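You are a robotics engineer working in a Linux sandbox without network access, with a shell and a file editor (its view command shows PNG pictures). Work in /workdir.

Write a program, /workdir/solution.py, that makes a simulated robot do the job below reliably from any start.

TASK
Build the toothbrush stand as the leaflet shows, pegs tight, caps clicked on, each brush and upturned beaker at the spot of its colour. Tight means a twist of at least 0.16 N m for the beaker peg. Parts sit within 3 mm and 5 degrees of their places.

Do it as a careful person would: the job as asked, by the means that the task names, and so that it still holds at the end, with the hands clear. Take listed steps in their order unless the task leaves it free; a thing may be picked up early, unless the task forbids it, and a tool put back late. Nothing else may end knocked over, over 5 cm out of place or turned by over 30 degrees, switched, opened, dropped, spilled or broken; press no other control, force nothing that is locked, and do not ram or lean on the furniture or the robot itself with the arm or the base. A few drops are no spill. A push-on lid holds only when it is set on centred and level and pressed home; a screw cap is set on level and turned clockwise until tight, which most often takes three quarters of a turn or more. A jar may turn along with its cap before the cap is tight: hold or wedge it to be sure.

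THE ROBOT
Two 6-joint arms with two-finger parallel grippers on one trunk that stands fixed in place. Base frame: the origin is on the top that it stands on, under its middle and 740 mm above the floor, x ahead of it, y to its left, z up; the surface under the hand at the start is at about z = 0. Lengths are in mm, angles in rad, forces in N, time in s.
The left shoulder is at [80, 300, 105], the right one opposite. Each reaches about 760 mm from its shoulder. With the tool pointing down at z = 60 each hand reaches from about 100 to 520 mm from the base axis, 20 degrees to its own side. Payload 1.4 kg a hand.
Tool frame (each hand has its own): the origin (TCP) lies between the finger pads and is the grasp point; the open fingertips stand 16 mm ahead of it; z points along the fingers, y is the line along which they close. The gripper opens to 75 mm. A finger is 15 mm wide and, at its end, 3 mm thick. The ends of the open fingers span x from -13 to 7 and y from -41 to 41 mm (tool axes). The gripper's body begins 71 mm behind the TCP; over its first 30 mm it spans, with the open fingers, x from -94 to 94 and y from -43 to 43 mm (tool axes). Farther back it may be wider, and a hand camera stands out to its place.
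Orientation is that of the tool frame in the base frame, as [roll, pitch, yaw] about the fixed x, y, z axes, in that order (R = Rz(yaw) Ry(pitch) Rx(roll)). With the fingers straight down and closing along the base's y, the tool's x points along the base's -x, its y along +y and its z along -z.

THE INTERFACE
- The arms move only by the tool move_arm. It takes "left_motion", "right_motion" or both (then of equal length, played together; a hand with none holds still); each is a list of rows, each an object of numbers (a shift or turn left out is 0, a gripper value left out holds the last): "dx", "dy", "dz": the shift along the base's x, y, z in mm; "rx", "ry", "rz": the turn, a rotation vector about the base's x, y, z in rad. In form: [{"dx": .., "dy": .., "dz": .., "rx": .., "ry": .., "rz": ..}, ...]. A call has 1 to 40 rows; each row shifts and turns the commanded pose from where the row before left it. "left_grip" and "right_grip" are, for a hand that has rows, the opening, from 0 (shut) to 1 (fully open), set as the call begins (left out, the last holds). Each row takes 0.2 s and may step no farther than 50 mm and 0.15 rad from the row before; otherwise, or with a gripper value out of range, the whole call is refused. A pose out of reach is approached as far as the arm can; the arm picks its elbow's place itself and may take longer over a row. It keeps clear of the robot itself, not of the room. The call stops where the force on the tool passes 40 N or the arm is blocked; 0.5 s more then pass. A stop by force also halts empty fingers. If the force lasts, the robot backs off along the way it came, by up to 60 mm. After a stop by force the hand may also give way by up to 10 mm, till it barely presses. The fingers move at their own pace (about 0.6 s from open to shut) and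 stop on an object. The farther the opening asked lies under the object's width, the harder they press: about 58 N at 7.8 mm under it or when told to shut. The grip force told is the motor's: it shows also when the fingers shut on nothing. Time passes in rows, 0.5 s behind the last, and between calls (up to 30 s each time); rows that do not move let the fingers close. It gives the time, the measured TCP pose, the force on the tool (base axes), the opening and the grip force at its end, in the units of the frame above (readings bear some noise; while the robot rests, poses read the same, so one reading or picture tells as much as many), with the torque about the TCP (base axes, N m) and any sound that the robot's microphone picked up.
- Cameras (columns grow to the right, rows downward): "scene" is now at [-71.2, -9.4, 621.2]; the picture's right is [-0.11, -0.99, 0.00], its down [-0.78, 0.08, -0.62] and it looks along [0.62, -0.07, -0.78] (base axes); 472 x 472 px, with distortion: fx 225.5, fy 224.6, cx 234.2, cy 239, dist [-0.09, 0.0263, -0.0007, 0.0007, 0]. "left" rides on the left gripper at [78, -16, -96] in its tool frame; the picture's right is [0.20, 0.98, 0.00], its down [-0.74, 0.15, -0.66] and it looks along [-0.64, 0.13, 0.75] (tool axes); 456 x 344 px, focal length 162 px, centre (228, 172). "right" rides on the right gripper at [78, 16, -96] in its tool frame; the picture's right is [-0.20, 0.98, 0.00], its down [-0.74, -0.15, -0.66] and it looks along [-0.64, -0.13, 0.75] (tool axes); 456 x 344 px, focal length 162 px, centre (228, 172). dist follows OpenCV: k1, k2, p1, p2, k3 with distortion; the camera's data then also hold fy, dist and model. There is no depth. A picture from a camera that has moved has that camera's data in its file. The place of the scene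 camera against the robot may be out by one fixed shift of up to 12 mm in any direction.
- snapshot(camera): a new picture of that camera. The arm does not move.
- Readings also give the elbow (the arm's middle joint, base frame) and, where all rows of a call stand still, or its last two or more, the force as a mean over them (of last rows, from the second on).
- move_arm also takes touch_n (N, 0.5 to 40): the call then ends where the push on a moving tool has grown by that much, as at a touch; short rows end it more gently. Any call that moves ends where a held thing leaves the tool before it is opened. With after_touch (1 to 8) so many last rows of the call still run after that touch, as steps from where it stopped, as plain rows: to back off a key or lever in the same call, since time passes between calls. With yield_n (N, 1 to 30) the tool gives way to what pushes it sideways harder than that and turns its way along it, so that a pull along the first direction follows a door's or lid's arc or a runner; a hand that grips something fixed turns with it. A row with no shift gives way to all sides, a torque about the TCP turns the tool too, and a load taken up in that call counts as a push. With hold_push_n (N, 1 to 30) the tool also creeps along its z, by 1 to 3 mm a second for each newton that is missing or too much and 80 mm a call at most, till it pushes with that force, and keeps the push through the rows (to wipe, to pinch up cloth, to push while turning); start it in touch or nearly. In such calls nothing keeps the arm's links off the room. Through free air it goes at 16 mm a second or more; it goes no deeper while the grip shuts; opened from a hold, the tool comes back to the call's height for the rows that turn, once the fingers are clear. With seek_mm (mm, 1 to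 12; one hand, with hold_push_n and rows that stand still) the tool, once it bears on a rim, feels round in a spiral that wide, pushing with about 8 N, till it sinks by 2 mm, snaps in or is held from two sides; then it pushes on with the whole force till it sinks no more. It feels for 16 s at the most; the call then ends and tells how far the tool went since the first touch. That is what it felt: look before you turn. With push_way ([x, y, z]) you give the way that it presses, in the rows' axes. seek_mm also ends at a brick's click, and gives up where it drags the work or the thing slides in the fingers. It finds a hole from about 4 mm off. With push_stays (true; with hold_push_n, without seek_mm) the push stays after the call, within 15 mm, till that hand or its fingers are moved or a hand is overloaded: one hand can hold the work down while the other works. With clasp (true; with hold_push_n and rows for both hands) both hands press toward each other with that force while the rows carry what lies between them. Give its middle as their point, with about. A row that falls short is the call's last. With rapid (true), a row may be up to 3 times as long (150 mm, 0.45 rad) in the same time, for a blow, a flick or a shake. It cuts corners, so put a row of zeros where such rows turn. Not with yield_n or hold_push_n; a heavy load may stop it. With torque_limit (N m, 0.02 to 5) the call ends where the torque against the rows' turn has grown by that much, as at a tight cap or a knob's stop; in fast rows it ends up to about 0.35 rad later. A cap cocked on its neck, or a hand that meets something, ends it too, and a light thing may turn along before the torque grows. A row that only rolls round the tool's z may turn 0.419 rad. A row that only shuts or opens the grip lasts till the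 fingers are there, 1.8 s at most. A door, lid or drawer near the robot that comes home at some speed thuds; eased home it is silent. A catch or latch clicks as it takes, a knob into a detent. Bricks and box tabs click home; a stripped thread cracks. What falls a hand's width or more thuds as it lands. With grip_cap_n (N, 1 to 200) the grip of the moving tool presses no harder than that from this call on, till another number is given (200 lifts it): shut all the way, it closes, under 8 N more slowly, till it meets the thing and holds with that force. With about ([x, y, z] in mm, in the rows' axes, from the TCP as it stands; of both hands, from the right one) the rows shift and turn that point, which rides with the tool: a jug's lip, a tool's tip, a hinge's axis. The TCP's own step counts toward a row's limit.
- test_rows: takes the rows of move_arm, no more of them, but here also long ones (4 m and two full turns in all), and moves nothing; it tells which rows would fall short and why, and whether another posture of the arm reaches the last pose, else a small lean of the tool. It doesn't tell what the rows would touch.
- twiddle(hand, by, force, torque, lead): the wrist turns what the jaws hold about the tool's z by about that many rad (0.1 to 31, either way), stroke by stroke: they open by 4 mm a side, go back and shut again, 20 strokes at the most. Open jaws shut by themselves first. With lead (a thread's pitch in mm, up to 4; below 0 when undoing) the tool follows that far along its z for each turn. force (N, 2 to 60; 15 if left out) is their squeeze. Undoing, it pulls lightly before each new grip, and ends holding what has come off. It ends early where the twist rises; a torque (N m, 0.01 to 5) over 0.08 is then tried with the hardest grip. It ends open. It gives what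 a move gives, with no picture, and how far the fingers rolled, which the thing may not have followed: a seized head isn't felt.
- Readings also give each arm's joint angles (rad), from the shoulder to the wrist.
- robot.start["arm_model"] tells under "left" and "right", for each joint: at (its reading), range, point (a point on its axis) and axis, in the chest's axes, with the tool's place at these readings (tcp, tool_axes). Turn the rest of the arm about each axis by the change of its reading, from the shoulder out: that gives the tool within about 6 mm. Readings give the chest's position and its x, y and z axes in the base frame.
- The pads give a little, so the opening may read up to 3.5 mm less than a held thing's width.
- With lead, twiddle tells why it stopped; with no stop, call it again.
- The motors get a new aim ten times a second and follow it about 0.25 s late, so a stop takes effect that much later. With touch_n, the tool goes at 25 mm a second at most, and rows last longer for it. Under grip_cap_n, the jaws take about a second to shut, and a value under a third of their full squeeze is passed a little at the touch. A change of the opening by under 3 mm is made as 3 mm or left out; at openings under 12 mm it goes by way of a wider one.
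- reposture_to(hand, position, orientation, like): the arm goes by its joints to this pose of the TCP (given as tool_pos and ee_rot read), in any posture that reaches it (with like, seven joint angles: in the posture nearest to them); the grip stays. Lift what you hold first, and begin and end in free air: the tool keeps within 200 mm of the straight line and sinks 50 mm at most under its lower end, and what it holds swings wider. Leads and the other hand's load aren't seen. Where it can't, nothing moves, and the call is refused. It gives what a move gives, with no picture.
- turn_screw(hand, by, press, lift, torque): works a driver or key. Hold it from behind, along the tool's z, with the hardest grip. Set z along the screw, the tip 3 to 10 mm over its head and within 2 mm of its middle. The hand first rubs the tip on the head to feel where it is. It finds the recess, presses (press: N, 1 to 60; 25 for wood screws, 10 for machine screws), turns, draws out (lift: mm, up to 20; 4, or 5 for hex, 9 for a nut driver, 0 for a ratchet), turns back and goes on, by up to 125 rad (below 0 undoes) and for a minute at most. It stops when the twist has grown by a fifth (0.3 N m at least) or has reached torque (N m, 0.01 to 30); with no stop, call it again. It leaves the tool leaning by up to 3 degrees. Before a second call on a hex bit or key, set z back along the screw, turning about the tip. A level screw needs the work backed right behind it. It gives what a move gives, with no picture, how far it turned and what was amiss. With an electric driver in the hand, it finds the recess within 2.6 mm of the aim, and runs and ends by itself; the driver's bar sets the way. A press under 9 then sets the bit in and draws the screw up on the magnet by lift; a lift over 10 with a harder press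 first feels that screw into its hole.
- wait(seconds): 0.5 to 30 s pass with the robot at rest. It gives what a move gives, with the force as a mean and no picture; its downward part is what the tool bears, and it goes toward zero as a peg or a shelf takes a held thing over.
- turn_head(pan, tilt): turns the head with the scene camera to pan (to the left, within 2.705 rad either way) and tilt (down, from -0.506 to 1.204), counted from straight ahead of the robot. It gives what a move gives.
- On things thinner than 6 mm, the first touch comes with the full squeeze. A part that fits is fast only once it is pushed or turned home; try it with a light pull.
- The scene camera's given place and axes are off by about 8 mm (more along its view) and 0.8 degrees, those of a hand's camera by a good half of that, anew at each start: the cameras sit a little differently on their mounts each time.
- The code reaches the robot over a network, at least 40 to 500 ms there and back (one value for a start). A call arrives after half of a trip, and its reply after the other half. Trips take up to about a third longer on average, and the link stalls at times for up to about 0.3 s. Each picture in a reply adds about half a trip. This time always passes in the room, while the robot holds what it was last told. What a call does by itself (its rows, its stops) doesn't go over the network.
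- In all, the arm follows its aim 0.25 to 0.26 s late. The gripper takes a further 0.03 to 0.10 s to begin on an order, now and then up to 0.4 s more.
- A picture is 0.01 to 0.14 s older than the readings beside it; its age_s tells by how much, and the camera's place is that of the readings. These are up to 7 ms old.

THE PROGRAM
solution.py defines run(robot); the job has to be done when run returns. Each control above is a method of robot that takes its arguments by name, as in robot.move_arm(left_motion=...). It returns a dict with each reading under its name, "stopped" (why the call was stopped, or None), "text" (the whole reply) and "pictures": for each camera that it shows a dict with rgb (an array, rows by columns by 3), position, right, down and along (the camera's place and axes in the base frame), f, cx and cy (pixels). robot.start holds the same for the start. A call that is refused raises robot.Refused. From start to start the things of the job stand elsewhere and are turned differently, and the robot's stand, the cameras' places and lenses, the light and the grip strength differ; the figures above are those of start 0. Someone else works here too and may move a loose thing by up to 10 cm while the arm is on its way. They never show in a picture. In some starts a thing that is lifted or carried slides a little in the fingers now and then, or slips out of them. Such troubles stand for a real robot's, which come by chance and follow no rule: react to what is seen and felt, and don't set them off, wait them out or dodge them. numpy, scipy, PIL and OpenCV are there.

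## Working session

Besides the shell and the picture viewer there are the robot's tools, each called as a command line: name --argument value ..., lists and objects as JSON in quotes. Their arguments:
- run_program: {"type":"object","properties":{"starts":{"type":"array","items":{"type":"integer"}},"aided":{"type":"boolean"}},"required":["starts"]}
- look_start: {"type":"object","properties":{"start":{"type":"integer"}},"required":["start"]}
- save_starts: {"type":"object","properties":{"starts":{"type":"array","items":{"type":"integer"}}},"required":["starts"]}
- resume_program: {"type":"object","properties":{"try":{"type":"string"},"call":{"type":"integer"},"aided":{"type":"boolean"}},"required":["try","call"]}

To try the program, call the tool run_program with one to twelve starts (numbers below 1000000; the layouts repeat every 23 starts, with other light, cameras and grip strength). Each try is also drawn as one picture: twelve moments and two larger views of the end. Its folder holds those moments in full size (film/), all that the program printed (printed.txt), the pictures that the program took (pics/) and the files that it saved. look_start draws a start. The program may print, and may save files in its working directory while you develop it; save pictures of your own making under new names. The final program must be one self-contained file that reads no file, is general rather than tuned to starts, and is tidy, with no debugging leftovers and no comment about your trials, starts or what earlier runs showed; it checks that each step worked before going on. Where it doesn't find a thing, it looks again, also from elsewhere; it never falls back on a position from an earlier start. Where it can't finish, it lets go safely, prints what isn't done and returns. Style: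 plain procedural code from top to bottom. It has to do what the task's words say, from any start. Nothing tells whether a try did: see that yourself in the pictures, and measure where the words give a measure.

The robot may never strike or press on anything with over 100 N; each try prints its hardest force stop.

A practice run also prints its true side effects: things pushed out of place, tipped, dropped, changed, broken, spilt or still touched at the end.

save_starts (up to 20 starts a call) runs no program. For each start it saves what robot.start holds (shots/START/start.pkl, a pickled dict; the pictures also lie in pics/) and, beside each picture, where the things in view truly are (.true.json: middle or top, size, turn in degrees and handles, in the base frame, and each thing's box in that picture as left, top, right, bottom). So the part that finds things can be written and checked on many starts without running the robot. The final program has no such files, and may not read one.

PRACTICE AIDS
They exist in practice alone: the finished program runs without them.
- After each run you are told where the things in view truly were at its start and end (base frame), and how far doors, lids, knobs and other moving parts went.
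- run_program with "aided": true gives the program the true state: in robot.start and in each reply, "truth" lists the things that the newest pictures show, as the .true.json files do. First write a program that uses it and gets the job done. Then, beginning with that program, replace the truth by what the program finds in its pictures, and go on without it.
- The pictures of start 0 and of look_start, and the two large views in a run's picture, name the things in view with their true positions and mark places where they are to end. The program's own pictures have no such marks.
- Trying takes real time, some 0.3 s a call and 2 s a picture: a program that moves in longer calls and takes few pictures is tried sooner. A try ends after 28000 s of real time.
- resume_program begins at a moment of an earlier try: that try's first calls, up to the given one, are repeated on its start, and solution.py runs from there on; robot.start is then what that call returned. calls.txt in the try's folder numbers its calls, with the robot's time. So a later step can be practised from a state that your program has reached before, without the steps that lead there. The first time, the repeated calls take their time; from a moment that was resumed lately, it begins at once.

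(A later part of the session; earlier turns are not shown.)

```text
truly, parts that move: shower gel bottle flip lid turns from 0 (shut) to 150 (open) degrees: -0 at the start, -0 to -0 on the way, -0 at the end
back 524.3382899443258
move dish white right tilt -15 cost 7.9 [ 253. -108.   14.] t=67
placed dish white [0.  0.5 0.2] 0.007 yaw 0.00 q 0.92 t=115
move post wood left tilt 0 cost 5.6 [253. -22.   7.] t=115
placed post wood [ 0.1  0.2 -0. ] 0.006 yaw -0.00 q 0.90 t=160
move post wood left tilt 30 cost 6.0 [ 253. -194.    7.] t=160
placed post wood [ 0.1 -0.1  0.1] 0.006 yaw -0.01 q 0.96 t=198
move bridge wood right tilt 0 cost 6.7 [ 253. -108.  100.] t=198
placed bridge wood [ 0.3 -0.8 -0.3] 0.004 yaw 3.14 q 0.96 t=240
move cap dark left tilt -15 cost 7.5 [253. -23. 113.] t=240
clicked True -1.3
move cap dark right tilt -7 cost 7.6 [ 253. -195.  112.] t=289
clicked True -1.9
move peg white left tilt -52 cost 16.6 [ 60. 130.   0.] t=339
moved foot [ 253. -109.   10.] [ 251. -107.   11.]
move peg white right tilt 0 cost 8.3 [ 252. -254.   21.] t=400
move peg white left tilt 60 cost 14.8 [360.  40.   0.] t=606
move peg white left tilt 0 cost 8.5 [253.  37.  20.] t=659
move beaker orange right tilt -22 cost 7.3 [ 252. -254.   32.] t=836
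placed beaker orange [ 1.3 -1.1  0.4] 0.015 yaw 0.52 q 0.92 t=920
move beaker green right tilt 7 cost 7.3 [253.  36.  32.] t=928
placed beaker green [-0.2 -0.1  0.3] 0.006 yaw 1.84 q 0.96 t=991
move brush red right tilt 68 cost 10.7 [253. -55.  17.] t=999
placed brush red [-2.   0.2 -0.4] 0.002 yaw 0.02 q 0.94 t=1074
move brush yellow right tilt 68 cost 9.4 [253. -91.  17.] t=1082
placed brush yellow [-0.3  0.8 -0.4] 0.005 yaw -0.06 q 0.97 t=1157
move brush dark right tilt 30 cost 7.7 [ 252. -163.   17.] t=1163
placed brush dark [-2.   0.7 -0.1] 0.014 yaw -0.03 q 0.86 t=1236
move brush pink right tilt 68 cost 11.1 [ 253. -127.   17.] t=1243
placed brush pink [-1.5  0.7 -0.5] 0.006 yaw -0.01 q 0.90 t=1306
placed beaker green [-0.2 -0.7  0.6] 0.003 yaw 1.81 q 0.95 t=1334
placed beaker orange [ 1.7 -1.   0.7] 0.007 yaw 0.55 q 0.98 t=1334
placed brush red [-1.5  0.1 -2.1] 0.007 yaw -0.04 q 1.00 t=1334
placed brush yellow [-0.2  0.8 -1.6] 0.006 yaw -0.06 q 1.00 t=1334
placed brush pink [-1.7  0.  -0.5] 0.008 yaw -0.03 q 0.83 t=1334
placed brush dark [-1.   0.  -1.4] 0.006 yaw 0.00 q 0.88 t=1334
The stand is built.
END t=1339 cpu=164

start 109: the program ran to its end; ended at 1312 s after 614 calls; force stops 0; side effects: none; picture: runs/032_start109/film.png
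truly, at the start (base frame, mm): drip dish middle [325.0, -211.0, 10.0], turned 82.0 degrees; brush bridge middle [467.0, -373.0, 6.0], turned -63.0 degrees; bamboo post middle [328.0, 193.0, 65.0], turned -90.0 degrees; bamboo post middle [328.0, 137.0, 65.0], turned -90.0 degrees; green beaker middle [331.0, -560.0, 43.0], turned -29.0 degrees; orange beaker middle [196.0, -399.0, 43.0], turned 96.0 degrees; red toothbrush middle [315.0, -405.0, 97.0], turned -90.0 degrees; yellow toothbrush middle [315.0, -485.0, 97.0], turned -90.0 degrees; pink toothbrush middle [315.0, -365.0, 97.0], turned -90.0 degrees; black toothbrush middle [315.0, -445.0, 97.0], turned -90.0 degrees; post cap middle [104.0, -6.0, 9.0], turned 160.0 degrees; beaker peg middle [230.0, 222.0, 16.0], turned -23.0 degrees; post cap middle [355.0, 19.0, 9.0], turned -4.0 degrees; beaker peg middle [422.0, 228.0, 16.0], turned -36.0 degrees; mouthwash bottle middle [653.0, 420.0, 107.0], turned -95.0 degrees; lid middle [653.0, 420.0, 202.0], turned -95.0 degrees
truly, at the end (base frame, mm): drip dish middle [208.0, -110.0, 24.0], turned 90.0 degrees; brush bridge middle [208.0, -110.0, 106.0], turned 90.0 degrees; bamboo post middle [208.0, -196.0, 65.0], turned -90.0 degrees; bamboo post middle [208.0, -24.0, 65.0], turned -90.0 degrees; green beaker middle [209.0, 37.0, 76.0], turned -83.0 degrees; orange beaker middle [207.0, -256.0, 76.0], turned 25.0 degrees; red toothbrush middle [205.0, -56.0, 110.0], turned -91.0 degrees; yellow toothbrush middle [205.0, -92.0, 110.0], turned -90.0 degrees; pink toothbrush middle [205.0, -129.0, 110.0], turned -91.0 degrees; black toothbrush middle [202.0, -164.0, 110.0], turned -90.0 degrees; post cap middle [208.0, -24.0, 121.0], turned 66.0 degrees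; post cap middle [208.0, -196.0, 121.0], turned -50.0 degrees; lid middle [653.0, 420.0, 202.0], turned -95.0 degrees; stand foot middle [208.0, -110.0, 16.0], turned -90.0 degrees
truly, parts that move: shower gel bottle flip lid turns from 0 (shut) to 150 (open) degrees: -0 at the start, -0 to -0 on the way, -0 at the end
back 530.1027939479382
move dish white right tilt -15 cost 7.2 [ 206. -108.   14.] t=68
placed dish white [-0.2  0.6 -0.1] 0.006 yaw -3.14 q 0.97 t=118
move post wood left tilt 0 cost 5.6 [205. -22.   8.] t=118
placed post wood [0.1 0.3 0.1] 0.006 yaw -0.02 q 0.96 t=160
move post wood left tilt 30 cost 6.0 [ 206. -193.    7.] t=160
placed post wood [0.2 0.  0.1] 0.008 yaw 0.01 q 0.94 t=232
move bridge wood right tilt 15 cost 7.0 [ 205. -108.  101.] t=232
placed bridge wood [ 0.4 -0.7 -0.3] 0.005 yaw -0.00 q 0.91 t=272
move cap dark right tilt 0 cost 7.5 [ 205. -194.  113.] t=272
clicked True -2.6
move cap dark right tilt -15 cost 7.5 [205. -22. 113.] t=310
clicked True -1.6
move peg white left tilt -98 cost 21.1 [106.  87.  14.] t=354
move peg white left tilt 60 cost 14.6 [ 420. -200.    0.] t=401
move peg white right tilt 0 cost 8.2 [205.  38.  21.] t=446
move peg white left tilt -45 cost 14.8 [ 90. 130.   0.] t=618
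move peg white right tilt 0 cost 8.3 [ 206. -253.   20.] t=670
move beaker green right tilt -22 cost 7.8 [206.  38.  33.] t=852
placed beaker green [1.  1.  0.5] 0.006 yaw -1.05 q 0.92 t=912
move beaker orange right tilt 22 cost 8.3 [ 206. -252.   33.] t=919
placed beaker orange [-0.2 -1.5  0.4] 0.003 yaw 0.53 q 0.97 t=970
move brush red right tilt 68 cost 14.0 [205. -53.  18.] t=978
placed brush red [-0.2  0.2 -0.3] 0.005 yaw -0.01 q 0.94 t=1050
move brush yellow right tilt 68 cost 9.7 [205. -89.  18.] t=1055
placed brush yellow [-0.4  0.6 -0.2] 0.006 yaw -0.05 q 0.94 t=1119
move brush dark right tilt 30 cost 7.8 [ 205. -162.   18.] t=1124
placed brush dark [-1.6 -0.4 -0. ] 0.004 yaw -0.00 q 0.92 t=1195
move brush pink right tilt 68 cost 13.2 [ 205. -126.   17.] t=1203
placed brush pink [ 0.6 -1.2 -0.2] 0.007 yaw -0.06 q 0.90 t=1278
placed beaker green [1.6 0.7 0.8] 0.009 yaw -1.05 q 0.95 t=1307
placed beaker orange [ 0.1 -0.6  0.8] 0.015 yaw 0.53 q 1.00 t=1307
placed brush red [ 0.4  0.4 -2.2] 0.017 yaw -0.06 q 0.89 t=1307
placed brush yellow [-0.9 -0.5 -2.3] 0.009 yaw -0.09 q 0.89 t=1307
placed brush pink [ 0.1 -1.7 -0.2] 0.005 yaw -0.06 q 0.84 t=1307
placed brush dark [-1.8 -0.2 -1.5] 0.006 yaw 0.03 q 0.89 t=1307
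The stand is built.
END t=1312 cpu=168
```

```bash
cd /workdir; grep -n "^move peg" -A200 runs/032_start103/log.txt | grep -v "  turn \|== check" | cut -c1-170 | sed -n 14,75p
```

```text
177-#217  look left foot7/2 leaf10/1 hold8/0 post9/1 post10/1 brid9/2 dish9/1 peg8/1
178-#219  look left foot8/2 leaf9/0 hold!5/0 post9/0 post10/0 dish9/1 peg8/0
179-    reach [-0.7  2.5 -1.3]
180-    gap 34.4 59.5
181-#223  look left foot8/1 leaf10/0 hold!5/0 post9/0 post8/0 brid9/1 dish9/0 peg9/2
182-    held [-0.662  0.122 -1.278 -0.021 -0.002  0.001] 34.4
183-#225  look left foot10/0 leaf10/0 hold8/1 brid8/1 peg8/0 cap8/1
184-    held [-0.626  0.128 -1.278 -0.023 -0.003  0.001] 34.4
185-#227  look left foot10/1 leaf10/0 hold8/0 brid8/1 peg8/0 cap7/1
186-    held [-0.557  0.132 -1.303 -0.023 -0.003  0.001] 34.4
187-    peck [-0.1  0.8  3.5  8.  -4.2 -0.9] [-0. -1.  4.] t=414
190-#235  look left foot10/0 leaf9/0 hold8/0 brid7/1 peg6/3 cap8/2
193-      #241 move_arm None ['heard: pop']
205-#271  look scene foot9/0 leaf9/2 rack10/0 hold!4/0 post!7/0 post!8/0 brus10/1 brus9/2 brus8/0 brus9/0 brid9/0 dish9/0 beak9/0 beak9/1 peg9/1 cap10/0 cap10/0
206-move cap dark right tilt 0 cost 7.6 [ 255. -148.  113.] t=547
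207-#275  look right foot8/1 leaf10/0 rack10/1 hold9/0 post9/0 post10/0 brus9/0 brus9/2 brus9/0 brus9/1 brid9/1 dish10/1 beak9/0 peg8/1 cap6/0 cap10/0
208-#277  look right foot9/1 leaf10/0 rack10/0 hold8/0 post9/0 post9/0 brus9/0 brus8/1 brus9/0 brus9/0 brid9/1 dish9/0 beak9/0 peg7/0 cap6/0 cap10/1
209-    reach [1.5 3.9 0.2]
210-    reach [ 0.1 -1.8 -1.4]
211-    gap 19.9 60.5
212-    click [-0.6 -0.3 -0.5 -1.6  5.  -1.9] [-1. -1.  6.] t=568
213-    click [-0.5 -1.2 -0.6  3.6  2.3  2.9] [-2. -1. 10.] t=569
214-    click [ 0.2 -1.9 -1.   1.4  2.2  4.6] [ 1. -0. 19.] t=571
215-    click [-0.1 -1.8 -1.2  2.5  0.5  7.4] [-1. -1. 21.] t=572
216-      #286 move_arm None ['heard: snap']
217-    click [-1.2 -0.6 -2.7  4.   1.5 -0.6] [ 0. -0. 24.] t=574
218-clicked True -1.6
220-#291  look scene foot9/0 leaf9/1 rack10/0 hold9/0 post!7/0 post!8/0 brus10/0 brus10/2 brus8/0 brus10/0 brid9/0 dish9/0 beak9/1 peg7/0 cap9/1 cap10/0
221-move cap dark left tilt 0 cost 7.9 [256.  24. 113.] t=579
222-#295  look left foot10/0 leaf10/0 post8/0 brid9/0 beak10/0 peg!5/3 cap8/1
223-#297  look left foot9/0 leaf10/0 post10/0 brid9/1 peg!5/3 cap7/1
224-    reach [ 1.3  0.4 -2.7]
225-    reach [-0.2  0.7  0.7]
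226-    gap 19.6 60.1
227-    click [  0.4  -0.1  -1.    2.7  11.4 -12.8] [ 0. -1.  7.] t=605
228-    click [ 0.7 -0.7 -1.7  3.5 15.7 -7.2] [ 1. -2. 14.] t=606
229-    click [-0.2  0.8 -2.1  4.9 14.  -2.2] [-1.  1. 18.] t=608
230-    click [ 0.1  0.3 -2.6  5.4 16.2 -3.8] [-1. -0. 23.] t=609
231-    click [-1.9  0.1 -4.2  2.7 18.5 -3.4] [ 1. -1. 27.] t=611
232-    click [-0.7 -1.  -7.8 -1.7 26.6  0.5] [ 0.  2. 31.] t=613
233-    click [-1.7  0.  -8.7 -2.2 28.6 -0.5] [-2.  1. 36.] t=614
234-clicked False -0.7
236-#313  look scene foot9/0 leaf9/1 rack9/0 hold8/0 post8/0 post10/0 brus10/0 brus9/2 brus8/0 brus9/0 brid9/0 dish9/0 beak9/0 beak9/1 peg8/0 cap10/0 cap10/0
237-#315  look left 
238-#317  look left 
239-Setback: no way to take the peg to its place
241-#318  look scene foot9/0 leaf8/2 rack10/0 hold9/0 post!7/0 post10/0 brus10/0 brus9/2 brus8/0 brus9/0 brid9/1 dish9/0 beak9/0 beak9/1 peg7/0 cap10/0 cap10/0
242-#320  look left 
243-#322  look left 
244-Setback: no way to take the peg to its place
246-#323  look scene foot9/0 leaf8/2 rack10/0 hold8/0 post7/0 post10/0 brus10/0 brus9/2 brus8/0 brus9/0 brid9/1 dish10/0 beak9/0 beak9/1 peg8/0 cap10/0 cap10/0
247-#325  look left 
248-#327  look left 
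249-Setback: no way to take the peg to its place
251-#328  look scene foot9/0 leaf8/2 rack10/0 hold9/0 post!7/0 post10/0 brus10/0 brus9/2 brus8/0 brus9/0 brid9/1 dish9/0 beak9/0 beak9/1 peg7/0 cap10/0 cap10/0
252-#330  look left 
253-#332  look left 
254-Setback: no way to take the peg to its place
256-#333  look scene foot9/0 leaf8/2 rack9/0 hold9/0 post7/0 post10/0 brus10/0 brus9/2 brus7/0 brus9/0 brid9/1 dish9/0 beak9/0 beak9/1 peg7/0 cap10/0 cap10/0
257-#335  look left 
258-#337  look left 
259-Setback: no way to take the peg to its place
```

```bash
cd /workdir; cut -c1-170 runs/032_start101/log.txt | head -70; grep -n "Setback: no way" -B8 runs/032_start107/log.txt | cut -c1-170 | head -24
```

```text
#0  look scene foot9/2 leaf9/2 rack8/3 hold7/1 dish8/0 beak9/1 peg6/0
#3  look scene foot9/3 leaf9/1 rack8/1 hold7/0 brid10/0 dish8/0 beak9/2 peg6/0
back 536.3177376984639
#6  look scene foot9/2 leaf9/1 rack8/1 hold7/1 brid10/0 dish8/0 beak9/3 peg6/0 peg7/1
#8  look left foot9/2 leaf10/0 brid9/2 dish9/1 peg!5/1
#10  look left foot9/3 leaf10/0 brid10/1 dish9/0
#12  look left foot9/0 leaf10/0 hold!1/1 brid9/0 dish9/0 peg!5/2
#13  look scene foot9/3 leaf9/1 rack8/1 hold!4/0 brid10/1 dish8/0 beak9/3 beak9/0 peg6/0
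#16  look right foot8/1 leaf10/0 hold!4/4 brid8/2 dish7/1 beak9/1
#18  look right foot8/1 rack!5/3 hold!3/3 brus9/1 brus8/1 brus8/0 brid9/0 dish8/2
#20    shifted dish [-0.84 -1.36  0.91 -0.    0.02 -0.01]
  look right foot8/1 dish8/1 beak9/1
#22  look right foot9/2 leaf10/0 hold!3/1 brid9/1 dish8/1
#23  look scene foot9/2 leaf9/1 rack9/1 hold!1/0 brus6/2 brus8/2 brus!5/1 brid8/0 beak9/3 beak!4/0 peg6/0 peg8/0
#25  look right foot8/1 leaf10/1 rack!6/3 hold!4/5 brus9/1 brid9/0 dish8/0
#26  look scene foot9/2 leaf8/2 rack9/0 hold6/1 brus8/1 brus8/2 brus6/1 brid10/1 dish8/1 beak9/3 beak!5/0 peg6/0 peg8/0
#28  look right foot8/1 leaf10/0 rack!5/2 hold!0/2 brus9/1 brus8/0 brid9/0 dish8/0 beak8/2
#29  look scene foot9/2 leaf9/1 rack8/0 hold7/1 brus7/1 brus8/1 brus!5/0 brid10/1 dish8/0 beak9/3 beak!4/0 peg!5/0 peg7/0
#31  look right foot9/0 leaf10/0 hold!0/3 brus8/0 brid8/0
#32  look scene foot9/2 leaf9/1 rack9/0 hold8/1 brus7/1 brus8/1 brus!5/0 brid10/1 dish8/0 beak9/3 beak!5/0 peg6/0 peg7/0
#34  look right foot9/1 leaf10/0 hold!2/1 brus8/1 brid8/1 dish9/0
#35  look scene foot9/2 leaf10/1 rack9/0 hold7/1 brus8/0 brus8/1 brus!5/0 brid10/1 dish8/0 beak9/3 beak!5/0 peg6/0 peg8/0
#37  look right foot8/1 leaf10/1 rack!5/2 hold!2/4 brus10/0 brus9/0 brid9/0
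#38  look scene foot9/2 leaf10/1 rack9/0 hold8/0 brus7/0 brus7/0 brus!5/0 brid10/1 dish8/0 beak9/3 beak!4/0 peg6/0 peg7/0
#40  look right foot8/1 leaf10/0 rack7/2 hold!1/2 brus7/2 brus6/2 brus7/0 brid9/0 dish8/0 beak!5/0
#41  look scene foot9/2 leaf10/1 rack9/0 hold8/0 brus7/0 brus7/0 brus!5/0 brid9/0 dish8/0 beak9/3 beak!4/0 peg7/0 peg7/0
#43  look right foot8/1 leaf10/0 rack!5/1 hold!1/3 brus8/2 brus8/0 brus9/0 brus8/1 brid8/0 dish8/0 beak9/1
#44  look scene foot9/2 leaf9/1 rack9/0 hold7/0 brus8/1 brus7/1 brus7/0 brus7/0 brid9/1 dish8/0 beak10/3 beak!5/0 peg6/0 peg6/0
#46  look right foot9/1 leaf10/0 hold8/3 brus7/1 brid10/1 dish9/0
#47  look scene foot9/2 leaf9/1 rack8/0 hold6/1 brus7/1 brus7/1 brid9/1 dish8/0 beak9/3 beak!4/1 peg6/0 peg6/0
#49  look right foot8/1 leaf10/0 rack6/1 hold!0/4 brus9/0 brus8/0 brid9/1 beak9/1
#50  look scene foot9/2 leaf9/1 rack9/0 hold6/1 brus7/0 brus7/0 brus8/0 brus!5/0 brid9/0 dish8/0 beak9/3 beak!4/0 peg7/0 peg7/0
#52  look right foot8/1 leaf9/1 rack!5/2 hold!1/4 brus8/0 brid9/0 dish8/0 beak9/1
#53  look scene foot9/2 leaf10/1 rack9/0 hold8/0 brus8/0 brus8/0 brus7/1 brus!5/0 brid9/1 dish8/0 beak9/3 beak!5/0 peg6/0 peg7/0
#55  look right foot9/1 leaf10/0 hold!2/4 brid8/0
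#56  look scene foot9/2 leaf10/1 rack9/0 hold8/1 brus8/0 brus7/0 brus9/0 brus!5/0 brid9/0 dish8/0 beak9/3 beak!5/0 peg6/0 peg6/0
#58  look right foot9/1 leaf9/0 rack!3/1 hold!1/2 brus9/0 brid8/0
#59  look scene foot9/2 leaf9/1 rack9/0 hold8/1 brus8/1 brus8/0 brus9/0 brus!5/0 brid9/1 dish8/0 beak9/3 beak!4/0 peg6/0 peg6/0
#61  look right foot7/1 leaf8/1 rack6/2 hold!0/2 brus7/2 brus8/0 brid9/0 dish8/0
#62  look scene foot9/2 leaf10/1 rack9/0 hold6/0 brus8/0 brus6/0 brus7/0 brus!5/0 brid9/0 dish8/0 beak9/3 beak!5/0 peg!5/0 peg6/0
#64moved foot [209. 203.  11.] [210. 205.  11.]
  look right foot9/4 leaf10/1 rack9/2 hold7/1 brid9/1 dish8/2
#65  look scene foot9/4 leaf9/1 rack9/0 hold6/1 brus8/0 brus6/0 brus7/0 brus!5/0 brid9/1 dish8/0 beak9/3 beak!4/0 peg6/0 peg6/0
#67  look right foot8/0 leaf9/0 hold!1/2 brid9/1
#68  look scene foot9/3 leaf10/0 rack9/1 hold7/1 brus7/0 brus6/0 brus6/0 brus!5/0 brid9/0 dish8/0 beak9/3 beak!5/1 peg6/0 peg7/0
#70  look right foot9/1 leaf10/0 rack!4/1 hold!0/1 brus7/1 brid8/1
#71  look scene foot9/2 leaf10/0 rack9/0 hold6/1 brus8/0 brus6/0 brus8/0 brus!5/0 brid9/1 dish8/0 beak9/3 beak!4/0 peg6/0 peg6/0
Giving up: could not find: post, post, cap, cap
Not done: wood post, wood post, red brush, yellow brush, pink brush, dark brush, wood bridge, white dish, green beaker, orange beaker, white peg, white peg, dark cap, dar
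END t=163 cpu=58
194-    turn 0.81 twist 0.08 gap 34.6 [-0.  -0.6  0.9] [-5.  0.  2.] t=596
195-    turn 2.83 twist 0.09 gap 34.6 [-0.5 -0.6 -0.2] [ 3. -1.  5.] t=601
196-    turn 0.81 twist 0.09 gap 34.6 [ 0.1 -0.7  0.9] [-4.  0.  3.] t=617
197-    turn 2.83 twist 0.06 gap 34.6 [-0.8 -0.6 -0.1] [ 3. -2.  6.] t=622
198-    turn 0.81 twist 0.45 gap 34.6 [-2.  -0.6  1.9] [-4.  1.  4.] t=638
199-    turn -1.31 twist 0.57 gap 34.4 [-0.5 -0.9  0.6] [-1. -3. 16.] t=648
200-== checkpoint 256 t=654 cpu=86
201-#257  look scene foot9/1 leaf10/1 rack9/0 hold10/0 brus7/0 brus6/0 brus8/1 brus!4/0 brid9/0 beak10/0 beak9/2 peg!6/1 cap9/0 cap10/0
202:Setback: no way to take the peg to its place
203-== checkpoint 257 t=654 cpu=87
204-#258  look scene foot9/1 leaf10/1 rack8/0 hold9/0 brus6/0 brus6/0 brus8/1 brus!4/0 brid8/0 beak9/0 beak8/2 peg!6/1 cap9/0 cap10/0
205:Setback: no way to take the peg to its place
206-== checkpoint 258 t=654 cpu=89
207-#259  look scene foot8/1 leaf10/1 rack8/0 hold9/0 brus6/0 brus7/0 brus8/1 brus!4/0 brid8/0 beak10/0 beak8/2 peg!6/1 cap9/0 cap10/0
208:Setback: no way to take the peg to its place
209-== checkpoint 259 t=654 cpu=90
210-#260  look scene foot8/1 leaf10/1 rack9/0 hold10/0 brus7/0 brus6/0 brus8/1 brus!4/0 brid8/0 beak10/0 beak9/2 peg!6/1 cap9/0 cap10/0
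211:Setback: no way to take the peg to its place
212-== checkpoint 260 t=654 cpu=91
213-#261  look scene foot8/1 leaf10/1 rack8/1 hold9/0 brus7/0 brus6/0 brus6/1 brus!5/0 brid8/0 beak10/0 beak9/1 peg!6/1 cap9/0 cap10/0
214:Setback: no way to take the peg to its place
215-== checkpoint 261 t=654 cpu=92
216-#262  look scene foot8/1 leaf10/1 rack8/0 hold10/0 brus6/0 brus6/0 brus8/1 brus!4/0 brid8/0 beak9/0 beak9/1 peg!6/1 cap9/0 cap10/0
217:Setback: no way to take the peg to its place
```

```bash
cd /workdir; wc -l src/*.py; ls runs | tail -15; cat src/i_survey.py
```

```text
   117 src/a_geometry.py
   128 src/b_parts.py
   122 src/c_arm.py
   126 src/d_filter.py
   237 src/e_vision.py
   142 src/f_find.py
   113 src/g_plan.py
   190 src/h_move.py
   240 src/i_survey.py
   154 src/j_grasp.py
   497 src/k_steps.py
    31 src/y_setup.py
    13 src/z_run.py
  2110 total
029_start60
029_start62
029_start66
030_start62
031_start62
032_start100
032_start101
032_start102
032_start103
032_start104
032_start105
032_start106
032_start107
032_start108
032_start109


# ---------------------------------------------------------------- looking round

def middle_of(thing, pose=None):
    return carry(thing.pose if pose is None else pose, thing.points.mean(0))


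def find(thing, view, near=None, least=0):
    """Looks for a thing in a picture: in the holes that it may be in, else on the table."""
    for support, pose, joint in thing.haunts if view.arm else []:
        if support.pose is not None and try_guesses(thing, view, [support.pose @ pose], least, support):
            thing.joint = joint
            return True
    if thing.name in FIXTURES and not thing.handled:
        name, holes, depth = FIXTURES[thing.name]
        fixture, foot = named(name)[0], named("foot")[0]
        if fixture.pose is None or not view.arm or norm(fixture.pose[:3, 3] - eye_of(view)[0][:3, 3]) > 420:
            return False
        taken = [other.pose[:2, 3] for other in named(thing.name) if other.pose is not None]
        poses = [pose_of(foot.pose[:3, :3], carry(fixture.pose, [x, 0, depth])) for x in holes]
        poses = [pose for pose in poses if all(norm(pose[:2, 3] - at) > 15 for at in taken)]
        return try_guesses(thing, view, poses, least, fixture)
    poses = guesses(thing, view, unexplained(view, stage(view)), thing.kind.rests[:None if thing.handled else 1])
    poses = [pose for pose in poses if near is None or norm(carry(pose, thing.points.mean(0)) - near) < 140]
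    return try_guesses(thing, view, [pose for pose in poses if thing.name != "leaflet" or pose[:2, Y] @ pose[:2, 3] > 0], least)


def lose(thing, near):
    """Takes a thing off the map; the search for it begins near a point."""
    if thing.support:
        thing.haunts = [(thing.support, inv(thing.support.pose) @ thing.pose, thing.joint)]
    thing.pose, thing.place, thing.joint, thing.stops = None, None, JOINTS["table"], []
    thing.handled, thing.engaged = True, False
    world.unseen, world.interest = table_points(), near


def find_again(thing, view, least):
    """A thing that shows badly may have been moved; it stays where it is on the map unless it shows better close by."""
    group = [(part, part.pose) for part in [thing] + riders(thing)]
    for part, _ in group:
        part.pose = None
    before = group[0][1]
    found = find(thing, view, carry(before, thing.points.mean(0)), least)
    for part, pose in group[found:]:
        part.pose = pose
        if found:
            pose = thing.pose @ inv(before) @ pose
            believe(part, pose, doubt_of(pose, 0.8, 0.3, 0.01, 0.03), thing)
    if found: print("moved", thing.name, carry(before, thing.points.mean(0)).round(), middle_of(thing).round())  # dev
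    return found


def read_spots(view):
    """Adds up how much each spot on the foot looks like each paint."""
    seen = carry(expected(named("foot")[0], view)[0], SPOTS)
    pixels, scenery = pixels_of(view, seen), stage(view)
    free = (first_hits(scenery.things, seen)[0] > 0.99) & ~behind_arms(scenery, seen) \
        & (pixels > 3).all(1) & (pixels < np.array(view.rgb.shape[1::-1]) - 4).all(1)
    world.spots = world.spots + np.array([lookup(likeness(view, paint), pixels[None])[0] * free for paint in SPOT_PAINTS])


def study(view, first=()):
    """Learns what a picture has to tell: tracks the known things and looks for the missing ones."""
    eye, seen = eye_of(view)[0][:3, 3], {}
    ahead = [thing.support for thing in first if thing.support and thing.support.pose is not None] + list(first)
    known = [thing for thing in world.things if thing.pose is not None and not thing.holder and not any(thing is t for t in ahead)]
    for thing in ahead + sorted(known, key=lambda thing: (thing.name != "foot", norm(middle_of(thing) - eye))):
        if thing.name == "foot" or any(thing is t for t in first):
            seen[id(thing)] = track(thing, view, 0.8)
        elif not view.arm or norm(middle_of(thing) - eye) < 520:
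            seen[id(thing)] = track(thing, view)
    if seen.get(id(named("foot")[0])):
        read_spots(view)
    missing = [thing for thing in world.things if thing.pose is None]
    for thing in missing:
        seen[id(thing)] = find(thing, view)
    if missing:
        pixels = pixels_of(view, carry(inv(eye_of(view)[0]), world.unseen))
        bare = cv2.erode(np.pad(likeness(view, "table")[2:-2, 2:-2], 2), np.ones((5, 5)))
        world.unseen = world.unseen[(lookup(bare, pixels[None])[0] < 0.4) | (norm(world.unseen - eye, axis=1) > 1000)] \
            if len(world.unseen) else world.unseen
    print("  look", view.arm.side if view.arm else "scene", " ".join("%s%s%s" % (t.name[:4], "" if seen[id(t)] else "!", "%d/%d" % (t.sighting.quality * 10, t.sighting.surprise) if t.sighting else "") for t in world.things if seen.get(id(t)) is not None and t.pose is not None))  # dev
    return [seen[id(thing)] for thing in first]


def snap(camera):
    return view_of(camera, world.robot.snapshot(camera=camera)["pictures"][camera])


def lookouts(arm, targets, distance):
    """Clear postures from which the hand's camera sees one of the targets, ahead of the fingers."""
    count = 500
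    targets = np.array(targets)[RANDOM.integers(len(targets), size=count)]
    outward = np.arctan2(*(targets - arm.shoulder[:3, 3]).T[1::-1]) + RANDOM.normal(0, 0.6, count)
    tools = shift(*targets.T) @ turn(Z, outward) @ turn(Y, PI - RANDOM.uniform(-0.1, 1.0, count)) \
        @ turn(Z, RANDOM.uniform(-1.4, 1.4, count)) @ shift(0, 0, 96 - distance * RANDOM.uniform(0.85, 1.25, count))
    joints = joints_for(arm, tools, 0, 0)
    joints = joints[~np.isnan(joints[:, 0])]
    return joints[clearance(arm, joints, FULL_GAP) > 30] if len(joints) else joints


def in_view(arm, joints, points, beside=None):
    """Which points lie in the free part of the hand camera's picture, unless something or the other arm hides them."""
    to_eye, other = inv(true_frames(arm, joints)[6] @ arm.mount.pose), other_arm(arm)
    centres, radii = robot_balls(other, other.rest if beside is None else beside, hand_balls(other, other.gap))
    x, y, z = carry(to_eye, points).T
    inside = (np.abs(x) < 1.25 * z) & (y > -z) & (y < -0.2 * z) & (z < 480)
    things = [(thing, to_eye @ thing.pose) for thing in world.things + world.fixed if thing.pose is not None and not thing.holder]
    inside[inside] = first_hits(things, np.c_[x, y, z][inside])[0] > 1 - 25 / z[inside]
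    return inside & ~behind_arms(Bag(centres=carry(to_eye, centres), radii=radii), np.c_[x, y, z])


def look_from(options):
    """Takes a picture from the first of some arms' postures that can be reached, and tells which that was."""
    for arm, joints in options[:6]:
        try:
            go(arm, joints)
        except NoWay:
            continue
        study(snap(arm.side))
        return arm
    return None


def look_closely(thing):
    """Looks at a thing from up to two other postures. True once it is seen."""
    outline = carry(thing.pose, thing.points)
    for _ in range(2):
        options = [(arm, joints) for arm in world.arms for joints in lookouts(arm, [middle_of(thing)], 250)[:40]]
        options.sort(key=lambda option: travel(option[1], option[0].joints) / 2000 - in_view(*option, outline).mean())
        thing.sighting = None
        if look_from(options) and convincing(thing.sighting):
            return True
    return False


def calibrate(arm, count):
    """Views the foot from postures as unlike as can be, which shows the arm's errors."""
    foot, done, scale = named("foot")[0], [], np.array([2, 2, 2, 2, 2, 1])
    top = carry(foot.pose, foot.points[foot.points[:, 2] > 10])
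    for _ in range(count):
        options = lookouts(arm, carry(foot.pose, [(x, 0, FOOT_TOP) for x in (-90, 0, 90)]), 290)
        novelty = np.minimum(cdist(options * scale, done).min(1), 1.6) if done else 0
        options = options[np.argsort(travel(options, arm.joints) / 600 - novelty)][:30]
        if look_from([(arm, joints) for joints in options if in_view(arm, joints, top).mean() > 0.55]):
            done.append(arm.joints * scale)


def table_points():
    grid = np.stack(np.meshgrid(np.arange(-300, 800, 30), np.arange(-800, 801, 30), 0), -1).reshape(-1, 3).astype(float)
    return np.array([point for point in grid if over_table(point)])


def likely_places(missing):
    """Points worth a look, with their worth: over a fixture whose parts are missing, else table not yet seen bare."""
    for name, (holder, holes, depth) in FIXTURES.items():
        fixture = named(holder)[0]
        if fixture.pose is not None and any(thing.name == name and not thing.handled for thing in missing):
            heights = depth + np.array([0.4, 1]) * KINDS[name].points[:, 2].max()
            return carry(fixture.pose, [(x, 0, z) for x in holes for z in heights]), np.ones(2 * len(holes))
    known = [thing for thing in world.things + world.fixed if thing.pose is not None and not thing.holder]
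    world.unseen = world.unseen[np.min([distances(world.unseen + [0, 0, 5], thing) for thing in known], 0) > 15]
    if len(world.unseen) < 5:
        world.unseen = table_points()
    return world.unseen, np.exp(-(norm(world.unseen - world.interest, axis=1) / 400) ** 2)


def explore(wanted):
    """Looks round until the wanted things are found."""
    for count in range(17):
        missing = [thing for thing in wanted if thing.pose is None]
        if not missing:
            return
        if count == 16:
            raise Setback("could not find: " + ", ".join(thing.name for thing in missing))
        points, worth = likely_places(missing)
        options = [(arm, joints) for arm in world.arms
                   for joints in lookouts(arm, RANDOM.choice(points, 50, p=worth / worth.sum()), 300)[:40]]
        options.sort(key=lambda option: -worth @ in_view(*option, points)
                     / (1500 + travel(option[1], option[0].joints) + RANDOM.uniform(0, 600)))
        arm = look_from(options)
        if arm:
            world.unseen = world.unseen[~in_view(arm, arm.joints, world.unseen)]
        study(snap("scene"))


def rise(arm):
    """Lifts the hand straight up from where it starts, leaning it outward as far as the wrist needs."""
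    tool = tool_now(arm)
    path = joints_for(arm, shift(z=np.linspace(15, max(235 - tool[2, 3], 15), 8)) @ tool, lean=0.9)
    if not np.isnan(path[0, 0]):
        glide(arm, path[~np.isnan(path[:, 0])], FULL_GAP)
    arm.rest = arm.joints


def choose_rest(arm):
    """A folded posture, swung out of the other arm's way if there is room."""
    swings = np.arange(-1.0, 1.3, 0.1)
    options = np.array([[-arm.sign * swing, -0.45, 1.5, 1.25, 0, 0] for swing in swings])
    arm.rest = options[np.argmax(clearance(arm, options, FULL_GAP) - 8 * np.abs(swings - 0.5))]


def survey():
    pictures, foot = world.robot.start["pictures"], named("foot")[0]
    for arm in world.arms:
        view = view_of(arm.side, pictures[arm.side])
        track(view.hands[arm.side], view)
    view = view_of("scene", pictures["scene"])
    map_table(view)
    world.unseen = table_points()
    study(view)
    for arm in world.arms:
        rise(arm)
    view = snap("scene")
    map_table(view)
    study(view)
    if foot.pose is None:
        raise Setback("could not find the foot")
    back = carry(inv(foot.pose), np.c_[world.table, 0 * world.table[:, 0]])[:, 1].max()
    print("back", back)  # dev
    world.fixed.append(Bag(name="wall", paint=None, holder=None, pose=foot.pose,
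                           solids=[box(0, back + 50, 0, 900, 2000, 100), box(0, back - 80, 0, 220, 2000, 160)]))
    world.interest = foot.pose[:3, 3]
    for arm in world.arms:
        choose_rest(arm)
        go(arm, arm.rest)
        arm.parked = True
    study(snap("scene"))
    for arm in world.arms:
        calibrate(arm, 4)
        study(snap("scene"))
    explore(world.things)
    anchor = foot.pose

    def measure():
        slopes = np.zeros((6, len(world.covariance)))
        slopes[:, foot.slot] = np.diag(10 / MODEL_ERROR)
        return untwist(inv(anchor) @ foot.pose) * 10 / MODEL_ERROR, slopes
    absorb(measure)
```

```bash
cd /workdir; cat src/j_grasp.py; cat src/z_run.py
```

```text
# ---------------------------------------------------------------- choosing grasps

def grasps_of(kind):
    """All ways to hold a kind of thing, by hold and tilt, and by the turn about its z."""
    if kind.grasps is None:
        tilts = np.arange(-24, 24) * PI / 24
        x, z, width, reach, cost, tilt = np.array([hold + (tilt,) for hold in kind.holds for tilt in tilts]).T
        poses = turn(Z, np.arange(kind.turns) * 2 * PI / kind.turns) \
            @ (shift(x, 0, z) @ turn(Y, tilt) @ turn(X, PI) @ shift(z=-reach))[:, None]
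        points = carry(inv(poses), kind.points)
        ahead, across, depth = np.moveaxis(points, -1, 0)
        cuts = np.array(FINGER_CUTS)[::-1]
        between = (depth < 16) & (ahead < 10) & (ahead > np.interp(depth, cuts[:, 0], cuts[:, 2]) - 7)
        balls = np.array(HAND_BALLS + CAMERA_BALLS + [(x, -y, z, r) for x, y, z, r in CAMERA_BALLS])
        fits = ((np.abs(across) * between).max(2) < width[:, None] / 2 + 1.5) \
            & ((norm(points[..., None, :] - balls[:, :3], axis=-1) - balls[:, 3]).min((2, 3)) > 4)
        kind.grasps = Bag(poses=poses, tilt=tilt, width=width, back=np.maximum(28 - (depth * between).min(2), 40),
                          cost=np.where(fits, cost[:, None], np.inf))
    return kind.grasps


def crowding(arm, brush, tool):
    """The cost of coming near the other brushes with the open hand, as they lean over at the lightest touch."""
    balls = hand_balls(arm, brush.kind.holds[0][2] + 2 * SPARE)
    centres = carry(tool @ shift(z=[0, -12, -24, -36]), balls[:, :3]).reshape(-1, 3)
    rooms = [(distances(centres, other) - np.tile(balls[:, 3], 4)).min() for other in obstacles()
             if other.name == "brush" and other is not brush]
    return 0.5 * np.maximum(10 - np.array(rooms), 0).sum()


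def assess(arm, thing, pose, joint):
    """The cost of each grasp for taking a thing from a pose or leaving it there."""
    grasps = grasps_of(thing.kind)
    tools = pose @ grasps.poses
    tilt = grasps.tilt[:, None]
    allowed = (tools[..., 2, 2] < -0.2) & (tilt > joint.tilts[0] - 0.01) & (tilt < joint.tilts[1] + 0.01)
    costs = np.where(allowed, grasps.cost + joint.care * np.abs(tilt), np.inf)
    k = np.nonzero(costs < np.inf)
    stations = [shift(z=height) @ tools[k] for height in (0, 8, joint.lift / 2, joint.lift)] \
        + [tools[k] @ shift(z=-share * grasps.back[k]) for share in (0.5, 1)]
    joints = joints_for(arm, np.array(stations), -LEEWAY, np.array([0, 0.03, 0.07, 0.15, 0.15, 0.35])[:, None])
    reached = ~np.isnan(joints).any((0, 2))
    strain = 0.3 * joints[0, :, 4] ** 2 + 0.05 * joints[0, :, 5] ** 2 + 8 * np.maximum(0.75 - joints[..., 2].min(0), 0) \
        + 8 * np.maximum(np.abs(joints[..., 4:]).max(0) - HIGHEST[4:] + 0.2, 0).sum(1)
    costs[k] += np.where(reached, 0.5 * (1 + tools[k][:, 2, 2]) + strain, np.inf)
    for width in np.unique(grasps.width[k[0][reached]]):
        some = reached & (grasps.width[k[0]] == width)
        room = clearance(arm, joints[:, some].reshape(-1, 6), width + 2 * SPARE, ignoring=thing).reshape(6, -1)
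        room[:2] = np.minimum(room[:2], clearance(arm, joints[:2, some].reshape(-1, 6), width, ignoring=thing).reshape(2, -1))
        costs[k[0][some], k[1][some]] += np.where(room.min(0) > 0.5, (2 / (np.maximum(room, 0) + 1)).sum(0), np.inf)
    for hold, copy in np.argwhere(costs < np.inf) if thing.name == "brush" else []:
        costs[hold, copy] += crowding(arm, thing, tools[hold, copy])
    return costs


def site(thing, pose, joint, support, blocked=()):
    """A pose of a thing with the costs of both arms. Grasps that its symmetry makes alike count as their best one.

    On its stud, a peg costs the more the fewer of them there are, as the strokes get short.
    """
    costs = np.array([assess(arm, thing, pose, joint) for arm in world.arms])
    for side, hold, copy in blocked:
        costs[side, max(hold - 1, 0):hold + 2, np.arange(copy - 2, copy + 3) % thing.kind.turns] += 1
        costs[side, hold, copy] += 2
    if joint is JOINTS["peg"]:
        costs += 40 / np.maximum((costs < np.inf).sum(2, keepdims=True), 1)
    costs = costs.reshape(2, costs.shape[1], thing.kind.symmetry, -1)
    return Bag(pose=pose, joint=joint, support=support, costs=costs.min(2), copies=costs.argmin(2))


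def occupant(name, pose):
    """The thing of a kind that is at a pose, or None."""
    return next((thing for thing in obstacles() if thing.name == name and norm(thing.pose[:3, 3] - pose[:3, 3]) < 17), None)


def stopovers(thing, count):
    """Where a thing could be set down to be gripped anew: at random on bare table, or a brush in a free hole."""
    others = [other for other in obstacles() if other is not thing]
    if thing.name == "brush":
        _, holes, depth = FIXTURES["brush"]
        rack, foot = named("rack")[0], named("foot")[0]
        for pose, joint, support in [(rack.pose @ shift(x, 0, depth), JOINTS["rack"], rack) for x in holes] \
                + [(foot.pose @ shift(x, 0, BRUSH_Z), JOINTS["brush"], foot) for x in BRUSH_X]:
            if not occupant("brush", pose):
                yield from ((pose @ turn(Z, yaw), joint, support) for yaw in np.arange(8) * PI / 4)
        return
    points = table_points()
    points = points[np.min([distances(points + [0, 0, 5], other) for other in others], 0) > 50]
    nearness = np.exp(-(norm(points - named("foot")[0].pose[:3, 3], axis=1) / 220) ** 2)
    for point in RANDOM.choice(points, count, p=nearness / nearness.sum()):
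        rest = thing.kind.rests[RANDOM.integers(len(thing.kind.rests))]
        pose = shift(*point) @ turn(Z, RANDOM.uniform(-PI, PI)) @ shift(*-carry(rest, thing.points).mean(0)[:2]) @ rest
        outline = carry(pose, thing.points)
        if min(distances(outline, other).min() for other in others) > 25 and all(over_table(p, 60) for p in outline[::10]):
            yield pose, JOINTS["table"], None


def plan(thing, place, count):
    """The first move on the cheapest way to a place on the foot, with stopovers unless count is 0; or None."""
    foot = named("foot")[0]
    there = occupant(thing.name, foot.pose @ place)
    if there is not thing and (there or thing.engaged):
        return None
    sites = [site(thing, thing.pose, thing.joint, thing.support, thing.missed),
             site(thing, foot.pose @ place, JOINTS[thing.name], foot, thing.failed)]
    if not all((entry.costs < np.inf).any() for entry in sites):
        return None
    sites += [site(thing, *stop) for stop in thing.stops + (list(stopovers(thing, count)) if count and not thing.engaged else [])]
    table = np.array([entry.costs.ravel() for entry in sites])
    moves = np.array([(row + table).min(1) for row in table]) + 5
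    totals, onward = dijkstra(np.where(moves < np.inf, moves, 0), indices=1, return_predecessors=True)
    if totals[0] == np.inf:
        return None
    start, end, later = sites[0], sites[onward[0]], onward[onward[0]]
    k = np.unravel_index((start.costs + end.costs).argmin(), start.costs.shape)
    grasps, period = grasps_of(thing.kind), start.costs.shape[2]
    which, turns = (k[1], start.copies[k] * period + k[2]), end.copies[k] - start.copies[k]
    support, goal = end.support, end.pose @ turn(Z, turns * 2 * PI / thing.kind.symmetry)
    return Bag(thing=thing, arm=world.arms[k[0]], key=(k[0],) + which, end_key=k[:2] + (end.copies[k] * period + k[2],),
               grasp=grasps.poses[which], back=grasps.back[which],
               width=grasps.width[k[1]], opening=grasps.width[k[1]] + 2 * SPARE, tilt=grasps.tilt[k[1]],
               support=support, goal=inv(support.pose) @ goal if support else goal, joint=end.joint,
               place=place if end is sites[1] else None, cost=totals[0], retries=0,
               stops=[(sites[later].pose, sites[later].joint, sites[later].support)] if later > 1 else [])


def outlook(tasks):
    """For each of some brushes, what it costs to place them all if that one goes first.

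    One that needs a stopover had better go early, while holes are still free.
    """
    totals = []
    for thing, place in tasks:
        move, pose = plan(thing, place, 0), thing.pose
        thing.pose = named("foot")[0].pose @ place
        later = min(outlook([task for task in tasks if task[0] is not thing]), default=0)
        thing.pose = pose
        totals.append(later + (move.cost if move else 30 - len(tasks)))
    return totals


def choose(tasks):
    """The best next move for any of some things with their places."""
    if tasks[0][0].name == "brush":
        moves = (plan(*tasks[k], count) for k in np.argsort(outlook(tasks)) for count in (0, 1))
    else:
        moves = sorted(filter(None, [plan(*task, 0) for task in tasks]), key=lambda move: move.cost) \
            or (plan(*task, count) for count in (60, 150, 300) for task in tasks)
    for move in filter(None, moves):
        return move
    look_closely(tasks[0][0])
    raise Setback("no way to take the %s to its place" % tasks[0][0].name)


def run(robot):
    set_up(robot)
    try:
        survey()
        world.steps = places()
        build()
    except (Setback, robot.Refused) as setback:
        print("Giving up:", setback)
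    withdraw()
    undone = [thing.paint + " " + thing.name for thing in world.things if thing.kind.holds and thing.place is None]
    print("Not done: " + ", ".join(undone) if undone else "The stand is built.")
```

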